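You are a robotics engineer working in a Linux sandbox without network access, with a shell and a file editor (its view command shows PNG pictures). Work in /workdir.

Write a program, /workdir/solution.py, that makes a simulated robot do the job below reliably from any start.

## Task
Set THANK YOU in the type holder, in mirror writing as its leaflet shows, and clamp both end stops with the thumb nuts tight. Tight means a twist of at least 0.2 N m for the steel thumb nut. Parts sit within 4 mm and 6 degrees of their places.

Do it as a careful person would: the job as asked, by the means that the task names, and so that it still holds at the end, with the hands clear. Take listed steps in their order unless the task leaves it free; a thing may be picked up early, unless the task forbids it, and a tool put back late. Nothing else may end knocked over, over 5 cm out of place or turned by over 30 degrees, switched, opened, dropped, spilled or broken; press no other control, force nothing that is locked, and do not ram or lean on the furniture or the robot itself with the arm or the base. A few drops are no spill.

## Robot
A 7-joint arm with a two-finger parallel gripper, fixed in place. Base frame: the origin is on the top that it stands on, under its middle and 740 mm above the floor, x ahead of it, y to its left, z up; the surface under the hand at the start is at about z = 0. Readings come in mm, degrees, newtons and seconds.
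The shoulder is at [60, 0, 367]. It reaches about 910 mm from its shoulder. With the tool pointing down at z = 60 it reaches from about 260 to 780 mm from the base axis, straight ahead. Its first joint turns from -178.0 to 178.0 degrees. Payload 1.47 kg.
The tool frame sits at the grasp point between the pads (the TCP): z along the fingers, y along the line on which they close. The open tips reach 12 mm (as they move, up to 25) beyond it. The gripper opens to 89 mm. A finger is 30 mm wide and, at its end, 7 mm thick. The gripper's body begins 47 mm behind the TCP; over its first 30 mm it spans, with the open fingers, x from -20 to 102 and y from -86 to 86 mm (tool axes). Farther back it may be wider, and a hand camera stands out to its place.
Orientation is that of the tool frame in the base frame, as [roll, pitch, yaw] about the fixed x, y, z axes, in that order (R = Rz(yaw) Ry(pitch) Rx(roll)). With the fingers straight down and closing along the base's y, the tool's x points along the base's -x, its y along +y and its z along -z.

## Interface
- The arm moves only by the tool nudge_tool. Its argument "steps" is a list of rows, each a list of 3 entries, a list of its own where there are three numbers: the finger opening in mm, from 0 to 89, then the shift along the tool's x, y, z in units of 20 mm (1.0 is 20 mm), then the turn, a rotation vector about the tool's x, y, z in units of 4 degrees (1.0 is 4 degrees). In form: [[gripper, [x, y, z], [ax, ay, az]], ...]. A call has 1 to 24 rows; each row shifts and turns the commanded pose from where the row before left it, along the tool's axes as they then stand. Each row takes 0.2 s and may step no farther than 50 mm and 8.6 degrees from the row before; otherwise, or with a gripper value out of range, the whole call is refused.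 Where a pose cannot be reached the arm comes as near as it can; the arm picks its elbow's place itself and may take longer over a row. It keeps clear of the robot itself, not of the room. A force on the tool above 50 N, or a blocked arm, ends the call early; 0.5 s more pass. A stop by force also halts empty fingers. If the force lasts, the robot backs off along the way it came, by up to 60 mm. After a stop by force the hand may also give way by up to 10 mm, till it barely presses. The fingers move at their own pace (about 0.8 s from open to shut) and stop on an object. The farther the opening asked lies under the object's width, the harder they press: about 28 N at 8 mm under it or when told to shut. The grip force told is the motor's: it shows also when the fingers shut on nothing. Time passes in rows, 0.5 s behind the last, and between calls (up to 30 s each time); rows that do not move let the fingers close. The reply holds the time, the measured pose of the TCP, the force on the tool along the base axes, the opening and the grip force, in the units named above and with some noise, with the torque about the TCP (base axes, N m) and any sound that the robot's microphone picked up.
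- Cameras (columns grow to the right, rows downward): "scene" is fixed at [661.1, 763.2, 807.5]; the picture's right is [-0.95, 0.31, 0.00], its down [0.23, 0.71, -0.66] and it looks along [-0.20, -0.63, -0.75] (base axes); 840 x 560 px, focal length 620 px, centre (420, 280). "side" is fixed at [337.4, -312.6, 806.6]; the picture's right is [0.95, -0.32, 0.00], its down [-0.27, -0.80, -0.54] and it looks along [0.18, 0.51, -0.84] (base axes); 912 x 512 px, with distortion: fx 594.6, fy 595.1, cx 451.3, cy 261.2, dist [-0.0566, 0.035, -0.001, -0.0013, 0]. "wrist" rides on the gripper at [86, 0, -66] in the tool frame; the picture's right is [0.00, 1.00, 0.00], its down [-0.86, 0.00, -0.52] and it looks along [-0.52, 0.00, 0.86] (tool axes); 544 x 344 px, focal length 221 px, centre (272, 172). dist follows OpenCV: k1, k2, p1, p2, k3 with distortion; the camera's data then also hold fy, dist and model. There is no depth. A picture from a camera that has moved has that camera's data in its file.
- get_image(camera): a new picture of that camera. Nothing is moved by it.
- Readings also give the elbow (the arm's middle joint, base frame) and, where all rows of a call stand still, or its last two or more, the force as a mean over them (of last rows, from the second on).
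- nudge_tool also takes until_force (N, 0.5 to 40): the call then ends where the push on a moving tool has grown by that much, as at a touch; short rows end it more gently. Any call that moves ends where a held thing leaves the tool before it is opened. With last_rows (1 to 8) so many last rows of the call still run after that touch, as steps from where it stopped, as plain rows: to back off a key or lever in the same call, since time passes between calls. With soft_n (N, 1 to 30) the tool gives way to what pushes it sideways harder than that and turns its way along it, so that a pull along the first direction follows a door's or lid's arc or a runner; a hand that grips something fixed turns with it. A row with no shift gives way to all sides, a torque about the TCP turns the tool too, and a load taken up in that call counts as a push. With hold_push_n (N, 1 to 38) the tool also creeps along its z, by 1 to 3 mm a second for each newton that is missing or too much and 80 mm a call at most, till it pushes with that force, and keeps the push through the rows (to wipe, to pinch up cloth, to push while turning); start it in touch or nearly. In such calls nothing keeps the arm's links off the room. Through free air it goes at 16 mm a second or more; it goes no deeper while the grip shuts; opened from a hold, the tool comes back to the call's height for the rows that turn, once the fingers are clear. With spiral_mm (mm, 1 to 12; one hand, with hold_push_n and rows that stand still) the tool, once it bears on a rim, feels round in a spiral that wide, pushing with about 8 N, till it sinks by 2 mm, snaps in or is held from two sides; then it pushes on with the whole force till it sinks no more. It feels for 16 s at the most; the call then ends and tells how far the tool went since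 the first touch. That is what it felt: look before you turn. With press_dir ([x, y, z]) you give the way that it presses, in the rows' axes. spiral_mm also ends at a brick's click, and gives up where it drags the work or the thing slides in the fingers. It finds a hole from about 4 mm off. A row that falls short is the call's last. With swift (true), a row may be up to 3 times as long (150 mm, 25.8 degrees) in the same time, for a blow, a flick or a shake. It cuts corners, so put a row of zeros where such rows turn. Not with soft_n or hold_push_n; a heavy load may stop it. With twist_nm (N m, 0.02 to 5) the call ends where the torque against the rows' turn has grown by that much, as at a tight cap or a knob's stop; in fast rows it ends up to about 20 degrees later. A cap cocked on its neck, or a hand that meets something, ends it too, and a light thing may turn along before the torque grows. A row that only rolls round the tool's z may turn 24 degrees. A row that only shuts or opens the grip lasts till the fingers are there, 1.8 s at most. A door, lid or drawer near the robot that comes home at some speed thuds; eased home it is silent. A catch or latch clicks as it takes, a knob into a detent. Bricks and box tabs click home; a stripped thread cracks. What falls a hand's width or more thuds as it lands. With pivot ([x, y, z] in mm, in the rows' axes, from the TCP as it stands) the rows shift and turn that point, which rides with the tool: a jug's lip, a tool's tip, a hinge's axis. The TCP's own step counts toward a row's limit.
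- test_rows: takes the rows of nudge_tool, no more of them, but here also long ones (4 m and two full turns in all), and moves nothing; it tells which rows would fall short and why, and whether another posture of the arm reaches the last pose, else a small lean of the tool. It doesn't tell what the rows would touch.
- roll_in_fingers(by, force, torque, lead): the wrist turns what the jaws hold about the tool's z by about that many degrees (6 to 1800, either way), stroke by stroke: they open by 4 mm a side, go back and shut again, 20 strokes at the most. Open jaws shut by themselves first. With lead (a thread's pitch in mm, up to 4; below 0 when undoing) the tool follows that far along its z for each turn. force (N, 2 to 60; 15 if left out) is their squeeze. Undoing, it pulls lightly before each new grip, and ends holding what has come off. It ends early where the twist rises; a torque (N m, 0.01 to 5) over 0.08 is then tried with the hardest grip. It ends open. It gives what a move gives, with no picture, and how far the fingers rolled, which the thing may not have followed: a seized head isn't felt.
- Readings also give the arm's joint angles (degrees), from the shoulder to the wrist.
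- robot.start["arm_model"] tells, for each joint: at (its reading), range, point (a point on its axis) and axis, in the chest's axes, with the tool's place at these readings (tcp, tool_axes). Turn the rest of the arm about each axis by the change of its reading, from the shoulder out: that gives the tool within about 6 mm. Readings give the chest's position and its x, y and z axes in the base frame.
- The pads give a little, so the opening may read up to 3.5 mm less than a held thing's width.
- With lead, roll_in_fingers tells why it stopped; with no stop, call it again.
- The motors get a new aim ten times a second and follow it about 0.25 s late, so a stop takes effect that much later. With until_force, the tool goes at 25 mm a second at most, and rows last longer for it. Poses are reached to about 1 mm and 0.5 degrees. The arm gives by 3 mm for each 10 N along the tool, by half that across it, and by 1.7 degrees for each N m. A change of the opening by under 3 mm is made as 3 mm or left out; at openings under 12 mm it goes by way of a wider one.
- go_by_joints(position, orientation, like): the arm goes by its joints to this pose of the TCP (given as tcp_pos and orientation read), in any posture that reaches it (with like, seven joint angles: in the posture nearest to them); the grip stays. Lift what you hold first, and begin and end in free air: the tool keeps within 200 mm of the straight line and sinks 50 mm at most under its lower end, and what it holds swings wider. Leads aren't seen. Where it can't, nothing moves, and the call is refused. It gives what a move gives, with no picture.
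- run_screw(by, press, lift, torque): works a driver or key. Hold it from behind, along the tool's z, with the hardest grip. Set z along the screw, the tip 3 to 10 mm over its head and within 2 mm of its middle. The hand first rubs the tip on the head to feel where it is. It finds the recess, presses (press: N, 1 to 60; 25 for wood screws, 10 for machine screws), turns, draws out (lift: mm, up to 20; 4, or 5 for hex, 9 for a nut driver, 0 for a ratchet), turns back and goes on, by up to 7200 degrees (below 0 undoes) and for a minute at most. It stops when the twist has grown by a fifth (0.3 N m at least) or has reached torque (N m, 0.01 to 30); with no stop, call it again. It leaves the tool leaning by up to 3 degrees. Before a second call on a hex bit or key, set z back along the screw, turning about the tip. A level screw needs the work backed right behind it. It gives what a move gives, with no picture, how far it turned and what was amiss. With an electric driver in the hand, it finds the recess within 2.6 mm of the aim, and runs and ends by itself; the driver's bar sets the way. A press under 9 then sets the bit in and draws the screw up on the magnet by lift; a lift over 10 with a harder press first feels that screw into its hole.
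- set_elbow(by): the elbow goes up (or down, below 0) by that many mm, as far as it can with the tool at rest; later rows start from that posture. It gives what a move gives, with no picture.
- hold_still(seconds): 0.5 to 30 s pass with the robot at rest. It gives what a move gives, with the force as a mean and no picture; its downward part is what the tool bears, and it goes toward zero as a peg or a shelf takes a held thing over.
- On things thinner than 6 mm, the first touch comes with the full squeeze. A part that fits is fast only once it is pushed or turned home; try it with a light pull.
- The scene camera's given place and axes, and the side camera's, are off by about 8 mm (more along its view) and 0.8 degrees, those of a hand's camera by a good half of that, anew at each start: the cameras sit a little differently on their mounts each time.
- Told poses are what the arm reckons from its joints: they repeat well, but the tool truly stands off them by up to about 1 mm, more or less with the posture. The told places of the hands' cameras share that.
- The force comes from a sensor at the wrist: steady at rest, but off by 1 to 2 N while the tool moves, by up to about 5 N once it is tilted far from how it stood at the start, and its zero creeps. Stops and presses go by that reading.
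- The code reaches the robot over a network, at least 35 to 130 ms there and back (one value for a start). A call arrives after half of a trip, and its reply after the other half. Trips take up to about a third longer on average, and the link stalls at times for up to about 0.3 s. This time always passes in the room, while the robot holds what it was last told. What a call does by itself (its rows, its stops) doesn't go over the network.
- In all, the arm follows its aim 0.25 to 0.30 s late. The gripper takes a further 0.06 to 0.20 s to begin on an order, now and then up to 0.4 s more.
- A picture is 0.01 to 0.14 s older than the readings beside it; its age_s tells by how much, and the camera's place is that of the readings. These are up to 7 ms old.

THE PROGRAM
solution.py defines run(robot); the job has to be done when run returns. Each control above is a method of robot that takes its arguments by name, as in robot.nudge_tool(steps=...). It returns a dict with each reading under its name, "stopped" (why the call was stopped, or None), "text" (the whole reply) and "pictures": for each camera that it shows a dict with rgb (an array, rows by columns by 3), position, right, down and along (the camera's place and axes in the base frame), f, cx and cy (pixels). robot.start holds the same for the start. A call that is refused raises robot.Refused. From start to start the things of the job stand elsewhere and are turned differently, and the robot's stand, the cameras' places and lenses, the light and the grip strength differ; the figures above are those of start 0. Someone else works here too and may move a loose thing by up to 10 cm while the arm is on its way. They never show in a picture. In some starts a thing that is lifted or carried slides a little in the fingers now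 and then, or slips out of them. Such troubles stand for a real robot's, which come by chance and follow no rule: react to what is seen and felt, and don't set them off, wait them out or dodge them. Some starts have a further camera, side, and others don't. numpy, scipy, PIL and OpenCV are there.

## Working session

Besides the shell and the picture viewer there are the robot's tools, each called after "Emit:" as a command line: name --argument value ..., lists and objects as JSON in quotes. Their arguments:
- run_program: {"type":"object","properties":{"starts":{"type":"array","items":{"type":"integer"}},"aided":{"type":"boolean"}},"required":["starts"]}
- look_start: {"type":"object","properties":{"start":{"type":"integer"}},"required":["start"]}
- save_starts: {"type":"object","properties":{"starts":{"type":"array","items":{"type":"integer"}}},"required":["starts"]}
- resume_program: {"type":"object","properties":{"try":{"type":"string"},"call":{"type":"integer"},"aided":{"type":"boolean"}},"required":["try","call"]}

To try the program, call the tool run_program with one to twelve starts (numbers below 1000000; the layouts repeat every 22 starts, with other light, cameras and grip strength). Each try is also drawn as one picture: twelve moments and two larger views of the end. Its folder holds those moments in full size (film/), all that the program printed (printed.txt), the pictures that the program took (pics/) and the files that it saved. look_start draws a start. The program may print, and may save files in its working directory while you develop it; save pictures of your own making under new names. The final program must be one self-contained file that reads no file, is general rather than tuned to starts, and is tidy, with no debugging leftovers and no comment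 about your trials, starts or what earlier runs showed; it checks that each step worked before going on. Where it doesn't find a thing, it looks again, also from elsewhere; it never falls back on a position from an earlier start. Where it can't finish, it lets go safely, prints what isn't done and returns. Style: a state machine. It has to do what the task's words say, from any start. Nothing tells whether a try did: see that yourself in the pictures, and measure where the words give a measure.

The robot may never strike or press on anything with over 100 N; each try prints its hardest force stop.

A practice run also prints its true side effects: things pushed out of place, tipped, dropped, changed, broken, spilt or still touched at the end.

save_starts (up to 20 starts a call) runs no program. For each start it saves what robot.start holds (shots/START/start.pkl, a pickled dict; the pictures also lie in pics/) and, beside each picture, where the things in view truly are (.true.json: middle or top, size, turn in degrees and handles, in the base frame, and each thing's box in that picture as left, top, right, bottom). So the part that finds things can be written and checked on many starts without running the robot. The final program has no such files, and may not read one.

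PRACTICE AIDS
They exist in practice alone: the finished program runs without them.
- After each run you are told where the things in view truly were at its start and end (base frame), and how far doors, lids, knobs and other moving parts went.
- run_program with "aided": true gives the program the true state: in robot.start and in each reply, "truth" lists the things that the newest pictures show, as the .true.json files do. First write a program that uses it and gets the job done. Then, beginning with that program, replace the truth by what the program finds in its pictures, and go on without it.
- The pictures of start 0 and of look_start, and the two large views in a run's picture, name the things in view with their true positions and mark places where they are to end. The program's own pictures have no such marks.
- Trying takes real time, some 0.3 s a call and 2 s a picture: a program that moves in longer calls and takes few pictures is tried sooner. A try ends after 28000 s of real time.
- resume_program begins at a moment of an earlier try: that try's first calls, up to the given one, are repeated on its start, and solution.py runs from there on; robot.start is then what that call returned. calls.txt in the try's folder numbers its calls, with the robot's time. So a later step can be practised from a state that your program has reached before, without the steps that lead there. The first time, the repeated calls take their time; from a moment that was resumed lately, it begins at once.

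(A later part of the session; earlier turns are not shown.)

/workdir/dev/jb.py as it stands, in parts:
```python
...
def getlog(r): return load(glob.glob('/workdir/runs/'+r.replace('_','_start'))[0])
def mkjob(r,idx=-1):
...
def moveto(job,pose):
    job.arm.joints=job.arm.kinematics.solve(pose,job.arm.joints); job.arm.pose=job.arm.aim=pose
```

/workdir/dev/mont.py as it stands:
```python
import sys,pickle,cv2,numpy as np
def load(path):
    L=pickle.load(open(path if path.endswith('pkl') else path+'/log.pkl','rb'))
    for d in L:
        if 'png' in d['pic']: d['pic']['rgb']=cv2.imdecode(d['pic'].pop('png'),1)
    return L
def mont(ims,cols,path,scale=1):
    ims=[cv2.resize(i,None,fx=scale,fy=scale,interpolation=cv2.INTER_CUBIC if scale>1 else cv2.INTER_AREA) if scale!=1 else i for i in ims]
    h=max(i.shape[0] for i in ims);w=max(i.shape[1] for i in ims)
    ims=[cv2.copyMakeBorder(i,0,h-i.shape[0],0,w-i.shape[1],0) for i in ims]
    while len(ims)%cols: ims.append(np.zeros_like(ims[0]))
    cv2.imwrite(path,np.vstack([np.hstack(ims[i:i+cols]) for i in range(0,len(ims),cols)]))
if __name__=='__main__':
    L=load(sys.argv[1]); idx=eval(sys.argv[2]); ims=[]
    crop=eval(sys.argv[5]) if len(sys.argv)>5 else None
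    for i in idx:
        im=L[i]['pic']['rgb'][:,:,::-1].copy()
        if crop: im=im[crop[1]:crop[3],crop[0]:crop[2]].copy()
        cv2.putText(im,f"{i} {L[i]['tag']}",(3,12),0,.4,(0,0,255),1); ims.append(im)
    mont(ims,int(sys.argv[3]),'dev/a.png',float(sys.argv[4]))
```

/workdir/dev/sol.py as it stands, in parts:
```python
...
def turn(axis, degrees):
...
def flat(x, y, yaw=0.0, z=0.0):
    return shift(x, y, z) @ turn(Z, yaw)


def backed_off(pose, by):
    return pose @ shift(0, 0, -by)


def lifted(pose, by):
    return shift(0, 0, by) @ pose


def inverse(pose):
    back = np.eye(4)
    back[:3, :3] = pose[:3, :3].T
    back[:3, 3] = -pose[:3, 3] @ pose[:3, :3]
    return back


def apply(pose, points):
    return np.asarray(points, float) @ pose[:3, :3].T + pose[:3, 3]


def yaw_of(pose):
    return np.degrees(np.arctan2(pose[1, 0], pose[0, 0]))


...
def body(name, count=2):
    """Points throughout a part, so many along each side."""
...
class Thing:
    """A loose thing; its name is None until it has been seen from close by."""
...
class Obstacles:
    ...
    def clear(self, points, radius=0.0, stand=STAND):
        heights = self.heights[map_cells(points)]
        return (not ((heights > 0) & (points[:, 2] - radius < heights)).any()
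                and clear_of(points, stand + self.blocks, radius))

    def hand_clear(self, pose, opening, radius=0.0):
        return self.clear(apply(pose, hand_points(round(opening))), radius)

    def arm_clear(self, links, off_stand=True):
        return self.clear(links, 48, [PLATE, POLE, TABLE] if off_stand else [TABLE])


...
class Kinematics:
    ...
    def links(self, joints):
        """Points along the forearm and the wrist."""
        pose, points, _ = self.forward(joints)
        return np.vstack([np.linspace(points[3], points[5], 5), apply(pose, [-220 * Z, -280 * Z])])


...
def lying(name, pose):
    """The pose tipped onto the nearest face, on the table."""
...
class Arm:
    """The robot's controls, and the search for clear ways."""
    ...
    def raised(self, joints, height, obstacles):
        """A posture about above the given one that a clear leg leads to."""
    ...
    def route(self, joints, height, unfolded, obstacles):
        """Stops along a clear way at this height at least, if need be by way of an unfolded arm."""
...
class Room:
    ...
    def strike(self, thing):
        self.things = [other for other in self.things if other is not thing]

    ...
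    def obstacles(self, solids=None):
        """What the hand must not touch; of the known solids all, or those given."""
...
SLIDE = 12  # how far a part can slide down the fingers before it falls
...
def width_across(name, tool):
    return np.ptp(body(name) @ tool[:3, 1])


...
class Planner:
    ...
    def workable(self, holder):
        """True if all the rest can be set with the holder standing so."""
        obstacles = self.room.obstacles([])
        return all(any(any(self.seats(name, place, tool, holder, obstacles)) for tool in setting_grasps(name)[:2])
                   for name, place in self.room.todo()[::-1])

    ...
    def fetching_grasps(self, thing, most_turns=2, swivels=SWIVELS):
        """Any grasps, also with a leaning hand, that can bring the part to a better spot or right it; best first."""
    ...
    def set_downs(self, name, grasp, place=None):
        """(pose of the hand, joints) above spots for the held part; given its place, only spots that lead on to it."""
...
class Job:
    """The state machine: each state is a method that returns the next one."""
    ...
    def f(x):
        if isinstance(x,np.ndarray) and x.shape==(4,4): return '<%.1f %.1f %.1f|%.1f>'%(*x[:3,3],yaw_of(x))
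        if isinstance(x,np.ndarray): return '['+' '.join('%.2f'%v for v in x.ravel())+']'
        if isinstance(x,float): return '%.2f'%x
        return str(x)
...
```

```bash
cd /workdir; cat dev/src/30_arm.py dev/src/60_robot.py; cat dev/x_tap.py; cat dev/build.py; cat dev/ed.py
```

```text
# ---------------------------------------------------------------- arm and room

SHOULDER = np.array([60.0, 0.0])
JOINT_RESERVE = (5, 5, 5, 2.5, 5, 5, 10)
UNFOLDED = (-8, 0, 122, 0, 55)  # joints 2 to 6 of a posture that is far from all limits


def block(pose, size, margin):
    """An obstacle: a box about `pose`, grown by `margin`."""
    return inverse(pose), np.array(size, float) / 2, margin


PLATE_POINTS = grid(np.linspace(-140, 135, 15), np.linspace(-135, 215, 15), (70, 100))
FOOT_POINTS = circles(114, 0, 10)
PLATE = block(shift(PLATE_POINTS.mean(0)), np.ptp(PLATE_POINTS, axis=0), 4)
CORNER = block(shift(135, 215, 85), (0, 0, 30), 12)
POLE = block(shift(-100, 170, 550), (0, 0, 900), 42)
COLUMN = block(shift(60, 0, 230), (0, 0, 260), 72)
TABLE = block(shift(0, 0, -500), (4000, 4000, 1000), 1.5)
STAND = [PLATE, CORNER, POLE, COLUMN, TABLE]
MAP_CELL, MAP_CELLS = 10, 240


def map_cells(points):
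    return tuple(np.clip(np.rint(points[:, :2] / MAP_CELL).astype(int) + MAP_CELLS // 2, 0, MAP_CELLS - 1).T)


def clear_of(points, blocks, radius=0.0):
    """True if balls of `radius` about the points stay out of all blocks."""
    frames, halves, margins = (np.array(column) for column in zip(*blocks))
    middle = points.mean(0)
    away = norm(np.maximum(abs(frames[:, :3, :3] @ middle + frames[:, :3, 3]) - halves, 0), axis=1)
    near = np.nonzero(away < norm(points - middle, axis=1).max() + margins + radius)[0]
    for i in near[np.argsort(away[near])]:
        outside = np.maximum(abs(apply(frames[i], points)) - halves[i], 0)
        if (outside ** 2).sum(1).min() < (margins[i] + radius) ** 2:
            return False
    return True


def in_sight(eye, point, margin=0.0):
    """True if the robot's plate doesn't hide the point."""
    return clear_of(np.linspace(eye, point, 25), [PLATE], margin)


class Obstacles:
    """Blocks, and a map of the heights of whatever else stands about."""

    def __init__(self, blocks, heights):
        self.blocks, self.heights = blocks, heights

    def clear(self, points, radius=0.0, stand=STAND):
        heights = self.heights[map_cells(points)]
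        return (not ((heights > 0) & (points[:, 2] - radius < heights)).any()
                and clear_of(points, stand + self.blocks, radius))

    def hand_clear(self, pose, opening, radius=0.0):
        return self.clear(apply(pose, hand_points(round(opening))), radius)

    def arm_clear(self, links, off_stand=True):
        return self.clear(links, 48, [PLATE, POLE, TABLE] if off_stand else [TABLE])


def finger_reach(opening):
    """How far the finger tips stand beyond the TCP."""
    return np.interp(opening, (0, 12, 24, 37, 55, 70, 89), (24.5, 25.5, 25.6, 24.6, 22.1, 18.9, 12.5))


def hand_pieces(opening):
    """The hand as convex clouds of points in the tool frame; the first six are the fingers."""
    tip, pad, knuckle = finger_reach(opening), opening / 2, 58 + opening / 3
    across = np.linspace(-15, 15, 5)
    ends, roots, links = [], [], []
    for side in (np.array([1, 1, 1]), np.array([1, -1, 1])):
        ends.append(grid(across, (pad, pad + 7), np.linspace(tip, tip - 17, 3)) * side)
        roots.append(grid(across, (pad, pad + 14), np.linspace(tip - 19, tip - 40, 3)) * side)
        spine = [(pad + 16, tip - 33), (pad + 4, tip - 45), (pad / 2 + 31, -20), (pad / 3 + 46, -30),
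                 (knuckle - 2, -40), (knuckle, -50), (knuckle, -70), (10, -60)]
        links.append(np.array([(x, y, z) for x in (-8, 8) for y, z in spine]) * side)
    body = np.vstack([grid((-half, 0, half), (-50, -25, 0, 25, 50), (z,))
                      for half, z in ((21, -47), (26, -70), (31, -100), (38, -140), (38, -200))])
    box = grid((-58, -33), (-17, 0, 17), (-85, -108, -130))
    camera = np.vstack([grid((72, 87, 103), (-16, 0, 16), (-61, -80, -100)), grid((55,), (0,), (-115,))])
    return ends + roots + links + [body, box, camera]


@functools.lru_cache(maxsize=None)
def hand_points(opening):
    return np.vstack(hand_pieces(opening))


class Kinematics:
    def __init__(self, start):
        model, chest = start["arm_model"], np.array(start["chest position"])
        self.at = np.array(model["at"])
        self.low, self.high = np.array(model["range"]).T + np.outer((1, -1), JOINT_RESERVE)
        self.points = np.array(model["point"]) + chest
        self.axes = np.array(model["axis"]) / norm(model["axis"], axis=1, keepdims=True)
        self.tool = shift(np.array(model["tcp"]) + chest)
        self.tool[:3, :3] = np.array(model["tool_axes"]).T

    def forward(self, joints):
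        """The tool's pose, and a point on and the direction of each joint's axis."""
        pose, points, axes = np.eye(4), [], []
        for point, axis, angle in zip(self.points, self.axes, joints - self.at):
            points.append(apply(pose, point))
            axes.append(pose[:3, :3] @ axis)
            step = turn(axis, angle)
            step[:3, 3] = point - step[:3, :3] @ point
            pose = pose @ step
        return pose @ self.tool, np.array(points), np.array(axes)

    def solve(self, goal, near=None, swivel=0):
        """Joint angles for a tool pose, near the given ones or with the elbow up and swivelled so far; else None."""
        wrist = apply(goal, -250 * Z)
        if norm(wrist - self.points[1]) > 740:
            return None
        joints = near
        if near is None:
            bearing = np.degrees(np.arctan2(wrist[1], wrist[0] - SHOULDER[0]))
            joints = np.array([bearing - swivel, 20, swivel, 115, 0, 45, wrap(bearing - yaw_of(goal))])
        freedom = np.array([1, 1, 0.3, 1, 1, 1, 1])
        for _ in range(40):
            pose, points, axes = self.forward(joints)
            twist = pose[:3, :3] @ np.radians(turn_between(pose, goal))
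            error = np.r_[goal[:3, 3] - pose[:3, 3], 200 * twist]
            if norm(error) < 0.5:
                joints = np.r_[joints[:6], wrap(joints[6])]
                return joints if (joints > self.low).all() and (joints < self.high).all() else None
            jacobian = np.vstack([np.cross(axes, pose[:3, 3] - points).T, 200 * axes.T]) * freedom
            step = freedom * (jacobian.T @ np.linalg.solve(jacobian @ jacobian.T + 60 * np.eye(6), error))
            joints = joints + np.degrees(step) * min(1, 0.4 / abs(step).max())
        return None

    def links(self, joints):
        """Points along the forearm and the wrist."""
        pose, points, _ = self.forward(joints)
        return np.vstack([np.linspace(points[3], points[5], 5), apply(pose, [-220 * Z, -280 * Z])])


# ---------------------------------------------------------------- moving

class Stuck(Exception):
    """The job cannot go on."""


class Slipped(Exception):
    """What the fingers held is gone."""


class Arm:
    """The robot's controls, and the search for clear ways."""

    CAMERA = np.array([86.0, 0.0, -66.0])

    def __init__(self, robot):
        self.robot = robot
        self.kinematics = Kinematics(robot.start)
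        self.mount = np.zeros(6)
        self.load = None
        self.read(robot.start)
        self.opening = min(self.width, 89)
        self.aim = self.pose

    def read(self, reply):
        self.pose = shift(reply["tcp_pos"])
        self.pose[:3, :3] = Rotation.from_euler("xyz", reply["orientation"], degrees=True).as_matrix()
        self.joints = np.array(reply["joint angles"])
        self.width = reply["gripper_width"]
        self.twist = reply["ft_torque"][2]
        self.force = np.array(reply["wrist_force"])  #D
        self.stopped = reply["stopped"] or ("out of reach" if "out of reach" in reply["text"] else None)
        if self.stopped:
            self.aim = self.pose
        if self.load is not None and (self.width < 8 or "left the tool" in (self.stopped or "")):
            self.load, self.aim = None, self.pose
            raise Slipped

    def rows(self, rows, **options):
        self.read(self.robot.nudge_tool(steps=rows, **options))

    def grip(self, opening):
        self.opening = opening
        self.rows([[opening, [0, 0, 0], [0, 0, 0]]])

    def rows_along(self, poses):
        """The rows that lead from the commanded pose through these poses."""
        return [[self.opening, ((inverse(a) @ b)[:3, 3] / 20).tolist(), (turn_between(a, b) / 4).tolist()]
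                for a, b in zip([self.aim, *poses], poses)]

    def can_follow(self, poses):
        some = poses[::-1][::len(poses) // 24 + 1][::-1]
        return "fall short" not in self.robot.test_rows(steps=self.rows_along(some))["text"]

    def follow(self, poses, **options):
        """Moves through poses that lie close together; False if it was stopped."""
        rows = self.rows_along(poses)
        for first in range(0, len(rows), 24):
            self.rows(rows[first:first + 24], **options)
            if self.stopped:
                return False
        self.aim = poses[-1]
        return True

    def can_slide(self, goal):
        return self.can_follow(straight(self.aim, goal, 10))

    def slide(self, goal, step=20.0, **options):
        """Moves straight to a pose; False if it was stopped."""
        return self.follow(straight(self.aim, goal, step), **options)

    def roll(self, degrees, step=24, sink=0.0, **options):
        """Turns the hand about its own axis, sinking so many mm a row; False if it was stopped."""
        count = int(np.ceil(abs(degrees) / step))
        if count:
            self.rows([[self.opening, [0, 0, sink / 20], [0, 0, degrees / count / 4]]] * count, **options)
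            self.aim = self.pose
        return not (count and self.stopped)

    def feel_in(self):
        """Lets what bears on a rim feel its way round until it sinks in."""
        self.rows([[self.opening, [0, 0, 0], [0, 0, 0]]] * 4, hold_push_n=6, spiral_mm=3)
        self.aim = self.pose

    def look(self):
        view = View(self.robot.get_image(camera="wrist")["pictures"]["wrist"], self.mount, self.pose, self.width)
        view.usable &= ~view.mask(PLATE_POINTS, 3)
        for piece in hand_pieces(self.width)[:6]:
            view.usable &= ~view.mask(apply(self.pose, piece), 5 if self.mount.any() else 18)
        return view

    def posture(self, poses, obstacles, opening, swivel=0):
        """Joint angles for the first of these poses, if all of them can be reached and are clear."""
        if not all(obstacles.hand_clear(pose, opening) for pose in poses):
            return None
        found = [None]
        for pose in poses:
            joints = self.kinematics.solve(pose, found[-1], swivel)
            if joints is None or not obstacles.arm_clear(self.kinematics.links(joints)):
                return None
            found.append(joints)
        return found[1] if np.ptp(found[1:], axis=0).max() < 45 else None

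    def reachable(self, poses, obstacles):
        """(pose, joints) for those of these poses that can be reached and are clear."""
        postures = ((pose, self.posture([pose], obstacles, self.width)) for pose in poses)
        return (entry for entry in postures if entry[1] is not None)

    def effort(self, joints):
        """How long the way to this posture is."""
        return norm((joints - self.joints) * (1.5, 1.5, 1, 1, 0.7, 0.7, 0.45))

    def leg(self, start, end, obstacles):
        """Stops along a straight way in joint space, or None if that way isn't clear."""
        count = int(norm((end - start) * (3, 3, 3, 2, 1, 1, 0.7)) / 9) + 2
        # An arm that is close to its stand already must be able to get away from it.
        track, off_stand = [], obstacles.arm_clear(self.kinematics.links(start))
        for i, joints in enumerate(np.linspace(start, end, count + 1)[1:-1]):
            pose, links = self.kinematics.forward(joints)[0], self.kinematics.links(joints)
            slack, off_stand = min(8, i, count - 2 - i), off_stand or obstacles.arm_clear(links)
            if not (obstacles.hand_clear(pose, self.width, slack) and obstacles.arm_clear(links, off_stand)
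                    and (self.load is None or obstacles.clear(apply(pose, self.load), slack))):
                return None
            track.append(pose[:3, 3])
        ends = [self.kinematics.forward(joints)[0][:3, 3] for joints in (start, end)]
        middle = track[len(track) // 2]
        if norm(middle - np.mean(ends, axis=0)) < 130 and middle[2] > min(ends[0][2], ends[1][2]) - 30:
            return [end]
        half = (start + end) / 2
        first, second = self.leg(start, half, obstacles), self.leg(half, end, obstacles)
        return first and second and first + second

    def raised(self, joints, height, obstacles):
        """A posture about above the given one that a clear leg leads to."""
        pose = self.kinematics.forward(joints)[0]
        if pose[2, 3] >= height:
            return joints
        outward = np.r_[pose[:2, 3] - SHOULDER, 0] / norm(pose[:2, 3] - SHOULDER)
        for out in (0, -40, 40, -90, 90, -160):
            above = self.kinematics.solve(shift(out * outward + (height - pose[2, 3]) * Z) @ pose, joints)
            if above is not None and abs(above[6] - joints[6]) < 90 and self.leg(joints, above, obstacles):
                return above
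        return None

    def route(self, joints, height, unfolded, obstacles):
        """Stops along a clear way at this height at least, if need be by way of an unfolded arm."""
        vias = [self.raised(self.joints, height, obstacles), self.raised(joints, height, obstacles)]
        if vias[0] is None or vias[1] is None:
            return None
        if unfolded:
            vias[1:1] = [np.r_[via[0], UNFOLDED, via[6]] for via in vias]
        stops = [self.joints, *vias, joints]
        legs = [self.leg(a, b, obstacles) for a, b in zip(stops, stops[1:]) if a is not b]
        return sum(legs, []) if all(legs) else None

    def swing(self, pose, joints):
        """Goes along one leg; where the robot finds no way by its joints, the leg is spelled out in rows."""
        angles = Rotation.from_matrix(pose[:3, :3]).as_euler("xyz", degrees=True)
        try:
            self.read(self.robot.go_by_joints(position=pose[:3, 3].tolist(), orientation=angles.tolist(),
                                              like=joints.tolist()))
        except self.robot.Refused:
            count = int(abs(joints - self.joints) @ (3, 3, 3, 2, 1, 1, 1) / 6) + 2
            track = [self.kinematics.forward(step)[0] for step in np.linspace(self.joints, joints, count)[1:-1]]
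            dbg('! rows', self.joints.round(), joints.round(), count)  #D
            if not self.can_follow(track + [pose]):
                raise
            return self.follow(track + [pose])
        self.aim = self.pose.copy()
        if not self.stopped:
            self.aim[:3, 3] = pose[:3, 3]
        return not self.stopped

    def travel(self, goal, joints, obstacles):
        """Goes to a pose in the given posture by the lowest clear way; False if it didn't get there."""
        for unfolded in (False, True):
            routes = (self.route(joints, height, unfolded, obstacles) for height in (0, 115, 150, 220, 320)[unfolded:])
            stops = next(filter(None, routes), None)
            if stops:
                poses = [self.kinematics.forward(stop)[0] for stop in stops[:-1]] + [goal]
                with contextlib.suppress(self.robot.Refused):
                    return all(map(self.swing, poses, stops))
        return False

    def viewpoints(self, target, distance, slant, obstacles, headings):
        """Clear poses that show a point in the upper middle of the picture, about `slant` off plumb; best first."""
        found = []
        for heading, tilt in itertools.product(headings, (0, 18, -12, -24, 35, 55) + (-36,) * (slant > 30)):
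            axes = hand_down(heading, tilt)
            ray = apply(axes @ turn(Y, -18), Z)
            camera = target - distance * ray
            if not in_sight(camera, target, 16):
                continue
            pose = shift(camera - apply(axes, self.CAMERA)) @ axes
            joints = self.posture([pose], obstacles, self.width) if obstacles.hand_clear(pose, self.width, 8) else None
            if joints is not None:
                found.append((self.effort(joints) + 4 * abs(18 - tilt - slant), pose, joints))
        return [entry[1:] for entry in sorted(found, key=lambda entry: entry[0])]


import pickle,traceback,time
LOG=[]; SEEN=set()
class Tap:
    def __init__(s,r): s.r=r; s.start=r.start; s.Refused=r.Refused; s.last=r.start; s.n=0; s.job=None
    def __getattr__(s,n):
        def f(**k):
            s.n+=1
            try: r=getattr(s.r,n)(**k)
            except s.r.Refused as e: dbg('  REFUSED',n,str(e)[:150]); raise
            if n=='test_rows' and 'short' in r['text']: dbg('! WOULD',r['text'][:120])
            if n=='get_image':
                p=dict(r['pictures'][k['camera']]); p['png']=cv2.imencode('.png',p.pop('rgb'))[1]
                LOG.append(dict(pic=p,truth=r.get('truth'),tag=STATE[0],cam=k['camera'],mount=s.job.arm.mount.copy(),holder=s.job.room.holder,grasp=s.job.grasp and s.job.grasp.tool,things=[(t.name,t.pose) for t in s.job.room.things],built=len(s.job.room.built),leaflet=s.job.room.leaflet,
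                    st={a:b for a,b in s.last.items() if a not in('pictures','truth','arm_model')}))
                dbg('  pic',len(LOG)-1,'call',s.n)
            elif 'tcp_pos' in r:
                s.last=r
                if r['stopped']: dbg('  stopped',n,r['stopped'][:62],r['tcp_pos'],r['wrist_force'])
                if 'out of reach' in r['text']: dbg('! SHORT',STATE[0],[l[48:] for l in r['text'].split('\n') if 'out of reach' in l])
                if 'hear' in r['text'] or 'sound' in r['text']: dbg('  SOUND',[l for l in r['text'].split('\n') if 'hear' in l or 'sound' in l])
            return r
        return f
STATE=['']
def run(robot):
    tap=Tap(robot); job=tap.job=Job(tap)
    try: job.run()
    except Exception: traceback.print_exc(); dbg(traceback.format_exc())
    dbg('END clock',tap.last['clock'],'calls',tap.n,'pics',len(LOG),'cpu',time.process_time())
    pickle.dump(LOG,open('log.pkl','wb')); pickle.dump(dict(start={k:v for k,v in robot.start.items() if k!='pictures'},last={k:v for k,v in tap.last.items() if k!='pictures'}),open('end.pkl','wb')); open('dbg.txt','w').write('\n'.join(DBG)+'\n')
    print('; '.join(l[2:40].replace('the ','') for l in DBG if l.startswith('!') and not l.startswith(('! felt','! exam')) and 'awkw' not in l)[-300:])
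import glob,sys,re
def build(extra=(),out='/workdir/dev/sol.py',debug=True):
    s=''.join(open(f).read().rstrip('\n')+'\n\n\n' for f in sorted(glob.glob('/workdir/dev/src/*.py')))
    s=s.rstrip('\n')+'\n'
    if not debug: s=''.join(l for l in s.splitlines(True) if not l.rstrip().endswith('#D'))
    for e in extra: s+='\n\n'+open('/workdir/dev/'+e).read()
    open(out,'w').write(s)
if __name__=='__main__':
    build(['x_dbg.py'])
    if len(sys.argv)>1:
        ex=[e for e in sys.argv[1:] if e!='-']
        build((['x_dbg.py'] if ex else [])+ex,'/workdir/solution.py',bool(ex))
def sub(f,a,b):
    import glob
    f=glob.glob(f'/workdir/dev/src/{f}*')[0] if isinstance(f,int) else f
    s=open(f).read(); assert s.count(a)==1,(f,a,s.count(a)); open(f,'w').write(s.replace(a,b))
def between(f,a,b,new):
    import glob
    f=glob.glob(f'/workdir/dev/src/{f}*')[0] if isinstance(f,int) else f
    s=open(f).read(); i=s.index(a); j=s.index(b,i) if b else len(s); open(f,'w').write(s[:i]+new+s[j:])
```

```bash
cd /workdir; cat dev/x_dbg.py; cat runs/079_start22027/pics/126_wrist.json; cat dev/jb.py | head -40; cat > dev/x_dump.py <<'EOF'
_give_up=Job.give_up
def _gu(self,reason):
    a=self.arm
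    pickle.dump(dict(leaflet=self.room.leaflet,holder=self.room.holder,lid=self.room.lid,things=[(t.name,t.pose) for t in self.room.things],built=self.room.built,heights=self.room.heights,
        thing=self.thing and (self.thing.name,self.thing.pose),grasp=self.grasp and tuple(self.grasp),pose=a.pose,aim=a.aim,joints=a.joints,width=a.width,load=a.load,opening=a.opening),open('giveup.pkl','wb'))
    return _give_up(self,reason)
Job.give_up=_gu
EOF
python3 dev/build.py x_tap.py x_dump.py
```

```text
DBG=[]
def dbg(*a):
    def f(x):
        if isinstance(x,np.ndarray) and x.shape==(4,4): return '<%.1f %.1f %.1f|%.1f>'%(*x[:3,3],yaw_of(x))
        if isinstance(x,np.ndarray): return '['+' '.join('%.2f'%v for v in x.ravel())+']'
        if isinstance(x,float): return '%.2f'%x
        return str(x)
    DBG.append(' '.join(f(x) for x in a))
from t15 import *
class Fake:
    class Refused(Exception): pass
    def __init__(s,start): s.start=start
def getlog(r): return load(glob.glob('/workdir/runs/'+r.replace('_','_start'))[0])
def mkjob(r,idx=-1):
    L=getlog(r); d=L[idx]; folder=glob.glob('/workdir/runs/'+r.replace('_','_start'))[0]
    try: start=pickle.load(open(folder+'/end.pkl','rb'))['start']
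    except FileNotFoundError: start=pickle.load(open('/workdir/shots/%d/start.pkl'%(int(r.split('_')[1])%22),'rb'))
    job=Job(Fake(start)); job.arm.read(d['st']); job.arm.mount=d['mount']; job.arm.aim=job.arm.pose
    job.room=job.planner.room=room=mkroom(d); room.lid=find_lid([mkview(e,d["mount"]) for e in L if e["cam"]=="wrist" and e["tag"].split()[0] in("survey","calibrate")])
    first=next(e for e in L if e['mount'].any()); h=room.holder; room.holder=first['holder']
    room.map_clutter([mkview(e,np.zeros(6)) for e in L if e['cam']=='wrist' and e['tag'].split()[0] in('survey','calibrate') and not View.remount(mkview(e),d['mount'])]); room.holder=h
    return job,L
def moveto(job,pose):
    job.arm.joints=job.arm.kinematics.solve(pose,job.arm.joints); job.arm.pose=job.arm.aim=posecat: runs/079_start22027/pics/126_wrist.json: No such file or directory
```

Emit:
run_program --starts '[22027]' --aided true

```text
start 22027: the program ran to its end; ended at 1062 s after 729 calls; force stops 0; side effects: none; picture: runs/080_start22027/film.png
truly, at the start (base frame, mm): type holder middle [358.0, 41.0, 19.0], turned -143.0 degrees; letter t type middle [324.0, 213.0, 12.0], turned 165.0 degrees; letter h type middle [188.0, -146.0, 12.0], turned 171.0 degrees; letter a type middle [504.0, 263.0, 12.0], turned -18.0 degrees; letter n type middle [162.0, -290.0, 12.0], turned 33.0 degrees; letter k type middle [354.0, 248.0, 12.0], turned -47.0 degrees; brass space middle [209.0, 116.0, 10.0], turned 27.0 degrees; letter y type middle [191.0, 34.0, 12.0], turned -26.0 degrees; letter o type middle [259.0, -171.0, 12.0], turned 24.0 degrees; letter u type middle [438.0, -58.0, 12.0], turned 139.0 degrees; black end stop middle [462.0, 14.0, 8.0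], turned 69.0 degrees; black end stop middle [339.0, -245.0, 8.0], turned -109.0 degrees; steel thumb nut middle [357.0, 348.0, 7.0], turned -169.0 degrees; steel thumb nut middle [188.0, -252.0, 7.0], turned 49.0 degrees; type leaflet middle [620.0, -111.0, 133.0], turned -139.0 degrees; letter r type middle [141.0, -170.0, 12.0], turned -135.0 degrees
truly, at the end (base frame, mm): type holder middle [367.0, 27.0, 19.0], turned -138.0 degrees; letter t type middle [417.0, 73.0, 32.0], turned 42.0 degrees; letter h type middle [405.0, 62.0, 32.0], turned 42.0 degrees; letter a type middle [392.0, 50.0, 32.0], turned 42.0 degrees; letter n type middle [379.0, 38.0, 32.0], turned 42.0 degrees; letter k type middle [366.0, 27.0, 32.0], turned 42.0 degrees; brass space middle [355.0, 17.0, 30.0], turned 42.0 degrees; letter y type middle [343.0, 6.0, 32.0], turned 42.0 degrees; letter o type middle [330.0, -6.0, 32.0], turned 42.0 degrees; letter u type middle [317.0, -18.0, 32.0], turned 42.0 degrees; black end stop middle [443.0, 96.0, 19.0], turned 42.0 degrees; black end stop middle [291.0, -42.0, 19.0], turned -138.0 degrees; steel thumb nut middle [281.0, -50.0, 33.0], turned 102.0 degrees; steel thumb nut middle [452.0, 104.0, 33.0], turned -101.0 degrees; letter v type middle [134.0, -78.0, 12.0], turned -135.0 degrees; type leaflet middle [620.0, -111.0, 133.0], turned -139.0 degrees
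THANK YOU is set and both end stops are clamped.
On the way: the holder stands in the way of the hand (1x).
On the way: the T slipped out of the fingers (3x).
On the way: the fingers shut on nothing in place of the T (1x).
On the way: the T lies awkwardly (1x).
On the way: the H lies awkwardly (1x).
On the way: the N has slid in the fingers (1x).
On the way: the K is no longer where it was seen (1x).
On the way: the space lies awkwardly (1x).
On the way: the Y slipped out of the fingers (1x).
On the way: the Y lies awkwardly (1x).
 0 T slipped out of fingers; 0 fingers shut on nothing in place; 0 T slipped out of fingers; 3 N has slid in fingers; 4 K is no longer where it was seen; rows [16.00 1.00 -11.00 163.00 -0.00 1; WOULD would fall short: row 23 (row 23; rows [28.00 -14.00 -1.00 175.00 39.00 ; 6 Y slipped out of fingers
```

```bash
cd /workdir; python3 dev/build.py -; ls runs/079_start22027/pics | tail -12; for f in $(ls runs/079_start22027/pics/*.json | tail -2); do cat $f; echo; done; cat dev/t15.py | head -40; cat dev/src/55_fallen.py; cat dev/x_res.py
```

```text
134_wrist.json
134_wrist.png
138_wrist.json
138_wrist.png
143_wrist.json
143_wrist.png
145_wrist.json
145_wrist.png
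148_wrist.json
148_wrist.png
151_wrist.json
151_wrist.png
{"position": [422.7, -0.2, 221.3], "right": [-0.4528, -0.8916, 0.0036], "down": [-0.7629, 0.3895, 0.516], "along": [-0.4616, 0.2309, -0.8566], "f": 221.1, "cx": 272.0, "cy": 172.0, "age_s": 0.034}
{"position": [289.2, -45.1, 103.4], "right": [0.5587, 0.8294, 0.0032], "down": [0.4601, -0.3131, 0.8308], "along": [0.69, -0.4627, -0.5566], "f": 221.1, "cx": 272.0, "cy": 172.0, "age_s": 0.037}
# offline test of locate on logged examine triples
from ut import *
def cases(r):
    L=load(glob.glob('/workdir/runs/'+r.replace('_','_start'))[0]); i=0
    while i<len(L):
        if L[i]['tag'].startswith('examine'):
            j=i
            while j<len(L) and j<i+3 and L[j]['tag']==L[i]['tag']: j+=1
            yield i,L[i:j]; i=j
        else: i+=1
def mkroom(d):
    room=Room(); room.holder=d['holder']; room.leaflet=d['leaflet']; room.built=list(jobs())[:d['built']]; room.things=[Thing(*t) for t in d['things']]; return room
if __name__=='__main__':
  import sol
  for r in sys.argv[1:]:
    for i,ds in cases(r):
        name=ds[0]['tag'].split()[1]; room=mkroom(ds[0]); views=[mkview(d,d['mount']) for d in ds]
        rays=[(v.place,apply(toolpose(d),apply(turn(Y,-18),Z))-toolpose(d)[:3,3]) for v,d in zip(views,ds)]; A=sum(np.eye(3)-np.outer(r,r) for p,r in rays); b=sum((np.eye(3)-np.outer(r,r))@p for p,r in rays); g=apply(toolpose(ds[0]),Arm.CAMERA+140*apply(turn(Y,-18),Z)); aim=np.linalg.solve(A+1e-3*np.eye(3),b+1e-3*g)
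        ts=[t for d in ds for t in d['truth'] if short(t['name'])==name]
        t=min(ts,key=lambda t:norm(np.array(t['centre'])-aim)) if ts else None
        t0=time.time(); spot=(room.find_strays(views,name,aim,40)+[aim])[0]; t1=time.time()
        score,pose=room.examine(views,name,spot)
        tilt=np.degrees(np.arccos(np.clip(pose[2,2],-1,1)))
        err=pose[:3,3]-t['centre'] if t else np.zeros(3)
        bad=t is None or norm(err)>2.5 or abs(tilt-t['tilt'])>8 and (len(name)==1 or abs(180-tilt-t['tilt'])>8)
        print(r,i,name,'score %.2f'%score,'spot',(spot-t['centre']).round() if t else None,'err',err.round(1),'tilt %.0f'%tilt,t and t['tilt'],'yaw %.0f'%yaw_of(pose),t and t['yaw'],'t %.1f %.1f'%(t1-t0,time.time()-t1),'BAD'*bool(bad),flush=True)
def lying(name, pose):
    """The pose tipped onto the nearest face, on the table."""
    axis = abs(pose[2, :3]).argmax()
    up = pose[:3, axis] * np.sign(pose[2, axis])
    level = shift(pose[:2, 3], SIZES[name][axis] / 2)
    level[:3, :3] = Rotation.align_vectors([Z], [up])[0].as_matrix() @ pose[:3, :3]
    return level


def tumbled(pose, values):
    """The pose shifted, and turned about its middle, by six values."""
    moved = shift(pose[:3, 3] + values[:3])
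    moved[:3, :3] = Rotation.from_rotvec(4 * values[3:], degrees=True).as_matrix() @ pose[:3, :3]
    return moved


def turned_over(pose, rotations):
    for rotation in rotations.as_matrix():
        other = pose.copy()
        other[:3, :3] = pose[:3, :3] @ rotation
        yield other


def locate(patches, name, spot):
    """The misfit and the pose of a part that lies near a point, any way up."""
    def best(poses, count):
        return sorted(poses, key=lambda pose: misfit(patches, name, pose))[:count]

    def refined(poses, rounds):
        found = [fit(patches, name, functools.partial(tumbled, pose), 6, rounds) for pose in poses]
        return sorted(found, key=lambda entry: entry[0])

    def guesses(point):
        level = [spun(pose, yaw) for pose in turned_over(shift(point), quarter_turns) for yaw in range(0, 90, 15)]
        return best(level, 5) + best(turned_over(shift(point), Rotation.random(200, random_state=1)), 3)

    quarter_turns = Rotation.create_group("O")
    found = refined(guesses(spot), 5)
    found = refined([found[0][1], *guesses(found[0][1][:3, 3])], 5)
    found = refined(turned_over(found[0][1], quarter_turns), 2)
    score, pose = refined([pose for _, pose in found[:4]], 8)[0]
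    rest = pose
    if name == "nut":
        # It is round, so its y may as well be level; and it shows so little contrast that all its rests are tried.
        pose = pose @ turn(Z, np.degrees(np.arctan2(pose[2, 1], pose[2, 0])))
        on_rim = (lying(name, flat(*pose[:2, 3], yaw) @ turn(Y, 90)) for yaw in range(0, 360, 15))
        rests = (rest @ turn(X, flip) for rest in [flat(*pose[:2, 3]), *best(on_rim, 3)] for flip in (0, 180))
        _, rest = min((settle(patches, name, lying(name, rest), 4) for rest in [pose, *rests]),
                      key=lambda entry: entry[0])
    level_score, level = settle(patches, name, lying(name, rest))
    tipped = lying(name, pose)
    if level_score < 1.12 * score or norm(turn_between(pose, tipped)) < 10 and abs(pose - tipped)[2, 3] < 4:
        return level_score, level
    return score, pose


def has_slid(before, pixels, after):
    """True if the edges within these pixels have moved between two pictures from the hand."""
    smooth = (cv2.GaussianBlur(np.sqrt(view.rgb), (0, 0), 0.8) for view in (before, after))
    first, second = (np.sqrt(norm(cv2.Sobel(image, cv2.CV_32F, 0, 1), axis=2)) for image in smooth)
    rows, columns = np.nonzero(pixels & before.usable)
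    match = {by: np.corrcoef(first[rows, columns], second[rows + by, columns])[0, 1] for by in range(-15, 16)}
    moved = max(match, key=match.get)
    dbg('  slide', moved, match[moved])  #D
    return abs(moved) > 1 or match[moved] < 0.5

START={'arm_model': {'at': [-45.98, -19.58, 17.96, 133.48, 6.54, 65.35, 148.24], 'range': [[-175.0, 175.0], [-116.0, 118.0], [-175.0, 175.0], [-3.0, 181.0], [-175.0, 175.0], [-95.0, 178.0], [-175.0, 175.0]], 'point': [[60.0, 0.0, 0.0], [60.0, 0.0, 0.0], [-8.2, 70.6, 276.1], [36.1, 48.0, 292.8], [332.8, -125.1, 220.0], [332.8, -125.1, 220.0], [397.5, -165.1, 123.0]], 'axis': [[0.0, 0.0, 1.0], [0.7191, 0.6949, 0.0], [-0.2328, 0.2409, 0.9422], [0.4822, 0.87, -0.1033], [0.773, -0.478, -0.4171], [0.526, 0.8505, 0.0002], [0.0001, 0.0001, -1.0]], 'slides': [False, False, False, False, False, False, False], 'tcp': [397.5, -165.0, -26.8], 'tool_axes': [[-1.0, -0.0004, -0.0001], [-0.0004, 1.0, 0.0001], [0.0001, 0.0001, -1.0]]}, 'chest position': [-0.1, -0.2, 366.8]}
def run(robot):
    tap=Tap(robot); tap.start=dict(START,**{k:v for k,v in robot.start.items() if k not in ('arm_model','chest position')}); job=tap.job=Job(tap); arm=job.arm
    arm.opening=0; arm.load=grid((-10,10),(-10,10),(5,37))
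    ob=Obstacles([],np.zeros((MAP_CELLS,MAP_CELLS)))
    j=np.array([15,56,3,87,40,79,-149.]); p=arm.kinematics.forward(j)[0]
    dbg(arm.joints,arm.pose,arm.width)
    dbg('went',arm.travel(p,j,ob),arm.joints,arm.pose,p,arm.width)
    print('\n'.join(DBG))
```

```bash
cd /workdir/dev; cat > t90.py <<'EOF'
from jb import *
import time
L=getlog('080_22027')
idx=next(i for i,d in enumerate(L) if d['built']==1)
job,L=mkjob('080_22027',idx)
room,arm,pl=job.room,job.arm,job.planner
room.things=[t for t in room.things if t.name!='H']
print([(t.name,t.pose[:2,3].round()) for t in room.things])
print('leaflet',room.leaflet[:3,3],yaw_of(room.leaflet),'lid',room.lid[:3,3])
# tool pose from camera
r,d,a=np.array([0.5587, 0.8294, 0.0032]),np.array([0.4601, -0.3131, 0.8308]),np.array([0.69, -0.4627, -0.5566])
C=np.c_[r,d,a]@np.linalg.inv(np.c_[[0,1,0],[-.857,0,-.515],[-.515,0,.857]])
T=np.eye(4); T[:3,:3]=C; T[:3,3]=np.array([289.2,-45.1,103.4])-C@Arm.CAMERA
print(T.round(2))
for sgn in (90,-90):
  for yaw in (-34,146):
    pose=lying('H',flat(404,-123,yaw)@turn(Y,sgn))
    if pose[0,2]>0: continue
    th=Thing('H',pose); room.things.append(th)
    g=next(pl.fetching_grasps(th))
    hand=th.pose@g.tool
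    print(backed_off(hand,50).round(2),g.lean,g.joints.round())
    room.strike(th)
    arm.width=width_across('H',g.tool); arm.joints=g.joints; moveto(job,lifted(hand,45))
    arm.load=np.vstack([apply(inverse(g.tool), body('H')) + slid * Z for slid in (0, SLIDE)])
    job.thing=th; job.grasp=g
    ob=room.obstacles()
    print('hand clear',ob.hand_clear(arm.pose,arm.width),ob.hand_clear(arm.pose,arm.width,8),'load',ob.clear(apply(arm.pose,arm.load)),ob.clear(apply(arm.pose,arm.load),8),'arm',ob.arm_clear(arm.kinematics.links(arm.joints)))
    for place in (job.place(),None):
        t0=time.time()
        for p,j in itertools.islice(pl.set_downs('H',g,place),6):
            print(p[:3,3].round(),j.round(),[bool(arm.route(j,h,u,ob)) for u in (0,1) for h in (0,115,150,220,320)[u:]],round(time.time()-t0,1))
    arm.load=None
EOF
python3 t90.py
```

```text
[(None, array([131., -81.])), ('space', array([209., 115.])), ('U', array([438., -58.])), ('stop', array([462.,  14.])), ('K', array([354., 248.])), ('nut', array([357., 347.])), ('E', array([555., 244.])), ('A', array([504., 263.])), ('Y', array([190.,  33.])), ('R', array([ 141., -170.])), ('nut', array([ 188., -253.])), ('O', array([ 259., -172.])), ('stop', array([ 339., -245.])), ('N', array([ 162., -290.]))]
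leaflet [559.81 -39.73   0.  ] -49.00000000000001 lid [ 334.01 -434.18   12.5 ]
[[  -0.75    0.56    0.35  377.09]
 [   0.51    0.83   -0.24 -104.22]
 [  -0.43    0.     -0.91   80.25]
 [   0.      0.      0.      1.  ]]
[[  -0.75    0.56    0.35  376.65]
 [   0.51    0.83   -0.24 -104.55]
 [  -0.42   -0.     -0.91   78.76]
 [   0.      0.      0.      1.  ]] 65.0 [ -13.   14.   -7.  150. -151.    9.  -15.]
hand clear True True load True True arm True
[546. 123.  64.] [ 37.  50.  -4.  99. -51.  69. 149.] [False, False, False, False, False, False, False, False, False] 0.3
[571. 123.  64.] [ 35.  53.  -4.  94. -51.  70. 146.] [False, False, False, False, False, False, False, False, False] 0.5
[521. 198.  64.] [ 44.  54.  -3.  92. -44.  75. 149.] [False, False, False, False, False, False, False, False, False] 0.9
[596. 173.  64.] [ 38.  61.  -4.  79. -47.  76. 141.] [False, False, False, False, False, False, False, False, False] 1.1
[ 146. -477.   64.] [-83.  55.   3. 143.  -1. -73.  -3.] [False, False, False, False, False, False, False, False, False] 1.6
[  96. -452.   64.] [-109.   58.   16.  148.   -9.  -75.  -21.] [False, False, False, False, False, False, False, False, False] 1.9
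[546. 123.  64.] [ 37.  50.  -4.  99. -51.  69. 149.] [False, False, False, False, False, False, False, False, False] 0.3
[571. 123.  64.] [ 35.  53.  -4.  94. -51.  70. 146.] [False, False, False, False, False, False, False, False, False] 0.5
[521. 198.  64.] [ 44.  54.  -3.  92. -44.  75. 149.] [False, False, False, False, False, False, False, False, False] 0.8
[596. 173.  64.] [ 38.  61.  -4.  79. -47.  76. 141.] [False, False, False, False, False, False, False, False, False] 1.0
[ 146. -477.   64.] [-83.  55.   3. 143.  -1. -73.  -3.] [False, False, False, False, False, False, False, False, False] 1.5
[  96. -452.   64.] [-109.   58.   16.  148.   -9.  -75.  -21.] [False, False, False, False, False, False, False, False, False] 1.8
[[  -0.75    0.56    0.35  376.65]
 [   0.51    0.83   -0.24 -104.55]
 [  -0.42   -0.     -0.91   78.76]
 [   0.      0.      0.      1.  ]] 65.0 [ -13.   14.   -7.  150. -151.    9.  -15.]
hand clear True True load True True arm True
[546. 123.  64.] [ 37.  50.  -4.  99. -51.  69. 149.] [False, False, False, False, False, False, False, False, False] 0.3
[571. 123.  64.] [ 35.  53.  -4.  94. -51.  70. 146.] [False, False, False, False, False, False, False, False, False] 0.5
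[521. 198.  64.] [ 44.  54.  -3.  92. -44.  75. 149.] [False, False, False, False, False, False, False, False, False] 0.8
[596. 173.  64.] [ 38.  61.  -4.  79. -47.  76. 141.] [False, False, False, False, False, False, False, False, False] 1.1
[ 146. -477.   64.] [-83.  55.   3. 143.  -1. -73.  -3.] [False, False, False, False, False, False, False, False, False] 1.6
[  96. -452.   64.] [-109.   58.   16.  148.   -9.  -75.  -21.] [False, False, False, False, False, False, False, False, False] 1.9
[546. 123.  64.] [ 37.  50.  -4.  99. -51.  69. 149.] [False, False, False, False, False, False, False, False, False] 0.3
[571. 123.  64.] [ 35.  53.  -4.  94. -51.  70. 146.] [False, False, False, False, False, False, False, False, False] 0.5
[521. 198.  64.] [ 44.  54.  -3.  92. -44.  75. 149.] [False, False, False, False, False, False, False, False, False] 0.8
[596. 173.  64.] [ 38.  61.  -4.  79. -47.  76. 141.] [False, False, False, False, False, False, False, False, False] 1.0
[ 146. -477.   64.] [-83.  55.   3. 143.  -1. -73.  -3.] [False, False, False, False, False, False, False, False, False] 1.5
[  96. -452.   64.] [-109.   58.   16.  148.   -9.  -75.  -21.] [False, False, False, False, False, False, False, False, False] 1.8
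```

```bash
cd /workdir/dev; cat >> t90.py <<'EOF'
print('-----')
arm.load=np.vstack([apply(inverse(g.tool), body('H')) + slid * Z for slid in (0, SLIDE)])
print('joints',arm.joints.round())
opts=list(itertools.islice(pl.set_downs('H',g,job.place()),6))
for h in (115,150,220,320):
    a=arm.raised(arm.joints,h,ob); print(h,None if a is None else a.round(),[arm.raised(j,h,ob) is not None for p,j in opts])
for name,p0 in (('approach',backed_off(hand,50)),('back40',backed_off(lifted(hand,45),40)),('back80',backed_off(lifted(hand,45),80))):
    moveto(job,p0); print(name,arm.joints.round())
    for h in (115,150,220,320):
        a=arm.raised(arm.joints,h,ob); print(h,None if a is None else a.round())
    for p,j in opts: print([int(bool(arm.route(j,h,u,ob))) for u in (0,1) for h in (0,115,150,220,320)[u:]])
EOF
python3 t90.py | sed -n '/-----/,$p'
```

```text
-----
joints [ -14.   16.   -8.  146. -151.    7.  -17.]
115 [ -15.    8.  -10.  150. -134.    3.  -38.] [True, True, True, True, True, True]
150 [ -18.   -2.  -12.  157. -103.    2.  -74.] [True, True, True, True, True, True]
220 None [True, True, True, True, True, True]
320 None [True, True, True, True, True, True]
approach [ -13.   14.   -7.  150. -151.    9.  -15.]
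115 [ -15.    5.   -9.  154. -134.    4.  -37.]
150 [ -20.   -5.  -10.  161. -104.    3.  -72.]
220 None
320 None
[0, 0, 0, 0, 0, 0, 0, 0, 0]
[0, 0, 0, 0, 0, 0, 0, 0, 0]
[0, 0, 0, 0, 0, 0, 0, 0, 0]
[0, 0, 0, 0, 0, 0, 0, 0, 0]
[0, 0, 0, 0, 0, 0, 0, 0, 0]
[0, 0, 1, 0, 0, 0, 0, 0, 0]
back40 [ -15.    6.  -10.  153. -134.    4.  -37.]
115 [ -15.    6.  -10.  153. -134.    4.  -37.]
150 [ -19.   -4.  -11.  160. -104.    3.  -73.]
220 None
320 None
[0, 0, 0, 0, 0, 0, 0, 0, 0]
[0, 0, 0, 0, 0, 0, 0, 0, 0]
[0, 0, 0, 0, 0, 0, 0, 0, 0]
[0, 0, 0, 0, 0, 0, 0, 0, 0]
[0, 0, 0, 0, 0, 0, 0, 0, 0]
[0, 0, 0, 0, 0, 0, 0, 0, 0]
back80 [ -19.   -8.  -10.  163. -103.    3.  -73.]
115 [ -19.   -8.  -10.  163. -103.    3.  -73.]
150 [ -19.   -8.  -10.  163. -103.    3.  -73.]
220 [ -10.  -33.  -12.  174.  -41.   18. -130.]
320 [  -0.  -50.  -13.  165.  -29.   45. -140.]
[0, 0, 0, 1, 1, 0, 0, 1, 1]
[0, 0, 0, 1, 1, 0, 0, 1, 1]
[0, 0, 0, 1, 1, 0, 0, 1, 1]
[0, 0, 0, 1, 1, 0, 0, 1, 1]
[0, 0, 0, 1, 1, 0, 0, 0, 0]
[0, 0, 1, 1, 1, 0, 0, 0, 1]
```

```bash
cd /workdir/dev; nproc; free -g | head -2; cat ut.py | head -30; ls -d ../runs/*/log.pkl | awk -F/ '{print $3}' | tail -80 | tr '\n' ' '; head -30 t89.py
```

```text
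2
               total        used        free      shared  buff/cache   available
Mem:               3           0           3           0           0           3
import sys,pickle,time,glob; sys.path.insert(0,'/workdir/dev')
from sol import *
from mont import mont,load
np.set_printoptions(precision=2,suppress=True,linewidth=200)
def short(n):
    return n[7].upper() if n.startswith('letter') else 'stop' if 'stop' in n else 'nut' if 'nut' in n else 'space' if 'space' in n else 'holder' if 'holder' in n else None
def toolpose(d):
    p=shift(d['st']['tcp_pos']); p[:3,:3]=Rotation.from_euler('xyz',d['st']['orientation'],degrees=True).as_matrix(); return p
def mkview(d,mount=np.zeros(6)):
    v=View(d['pic'],mount)
    if 'st' in d:
        v.hand,v.opening=toolpose(d),d['st']['gripper_width']; v.usable&=~v.mask(PLATE_POINTS,3)
        for piece in hand_pieces(d['st']['gripper_width'])[:6]: v.usable&=~v.mask(apply(toolpose(d),piece),5 if mount.any() else 18)
    return v
def xyy(p): return np.r_[p[:2,3],yaw_of(p)]
042_start86 042_start87 045_start87 046_start82 047_start82 047_start83 049_start103 051_start103 053_start110 054_start111 054_start112 054_start113 054_start114 054_start115 054_start116 054_start117 054_start118 054_start119 054_start120 054_start121 054_start122 055_start123 055_start124 055_start125 055_start126 055_start127 055_start128 055_start129 055_start131 055_start132 055_start133 055_start134 056_start141 057_start136 058_start136 058_start138 058_start141 059_start139 059_start140 059_start142 059_start144 059_start145 059_start147 059_start148 059_start149 060_start139 060_start151 060_start161 063_start22006 064_start160 065_start160 066_start160 067_start188 068_start179 068_start182 068_start187 068_start189 068_start190 068_start191 068_start192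 068_start193 068_start194 068_start195 068_start196 068_start197 074_start195 075_start203 075_start209 075_start229 075_start232 075_start238 075_start242 075_start254 075_start258 075_start261 075_start268 075_start286 075_start291 076_start219 080_start22027 from jb import *
def calviews(L):
    W=[mkview(d,np.zeros(6)) for d in L[:14] if d['cam']=='wrist' and d['tag'].startswith('survey')][-5:]
    V=[mkview(d,np.zeros(6)) for d in L[:16] if d['tag'].startswith('calibrate')]
    h=next(d for d in L if d['tag'].startswith('calibrate'))['holder']
    t=next(t for d in L for t in d['truth'] if short(t['name'])=='holder')
    return V,W,h,flat(*t['centre'][:2],t['yaw'])
if __name__=='__main__':
    L=getlog(sys.argv[1]); V,W,h,T=calviews(L)
    m,H,e=calibrate(V,W,h); print(m.round(2),(inverse(T)@H)[:2,3],yaw_of(inverse(T)@H),e)
    ims=[]
    for v in V:
        rim=holder_rim(v,H,3); er=rim_errors(v,H,rim); print(len(er),np.percentile(er,[10,25,50,75,90]).round(2))
        im=cv2.resize(v.rgb.clip(0,255).astype(np.uint8),None,fx=1.5,fy=1.5)
        for p,n,x in zip(rim[1],rim[2],er): cv2.line(im,tuple(((p+.5)*1.5).astype(int)),tuple(((p+.5+8*x*n)*1.5).astype(int)),(255,0,0),1)
        ims.append(im[:400])
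    cv2.imwrite('a.png',np.vstack([np.hstack(ims[:2]),np.hstack(ims[2:4])])[...,::-1])
```

```bash
cd /workdir/dev; cat > t91.py <<'EOF'
from jb import *
import os
runs=[f.split('/')[-2].replace('start','') for f in sorted(glob.glob('/workdir/runs/*/log.pkl'))][::-1]
out={}
for r in runs:
    lay=int(r.split('_')[1])%22
    if lay in out: continue
    try:
        L=getlog(r)
        idx=next(i for i,d in enumerate(L) if d['built']==1)
        job,L=mkjob(r,idx); room=job.room
        out[lay]=dict(r=r,start=job.arm.robot.start if 'pictures' not in job.arm.robot.start else {k:v for k,v in job.arm.robot.start.items() if k!='pictures'},leaflet=room.leaflet,holder=room.holder,lid=room.lid,heights=room.heights,things=[(t.name,t.pose) for t in room.things],joints=job.arm.joints)
        print(lay,r,len(room.things),job.planner.workable(room.holder),flush=True)
    except Exception as e: print(r,'skip',repr(e))
    if len(out)==22: break
pickle.dump(out,open('rooms.pkl','wb')); print(sorted(out))
EOF
time python3 t91.py
```

```text
5 080_22027 15 True
076_219 skip StopIteration()
0 075_286 15 True
4 075_268 14 True
19 075_261 15 True
16 075_258 15 True
12 075_254 15 True
18 075_238 15 True
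9 075_229 15 True
11 075_209 15 True
21 068_197 15 True
20 068_196 15 True
17 068_193 15 True
15 068_191 15 True
14 068_190 15 True
13 068_189 15 True
6 068_182 15 True
3 068_179 15 True
7 060_161 15 True
10 059_142 15 True
8 059_140 15 True
2 055_134 15 True
1 055_133 15 True
[0, 1, 2, 3, 4, 5, 6, 7, 8, 9, 10, 11, 12, 13, 14, 15, 16, 17, 18, 19, 20, 21]
real	0m45.710s
user	0m44.368s
sys	0m0.956s
```

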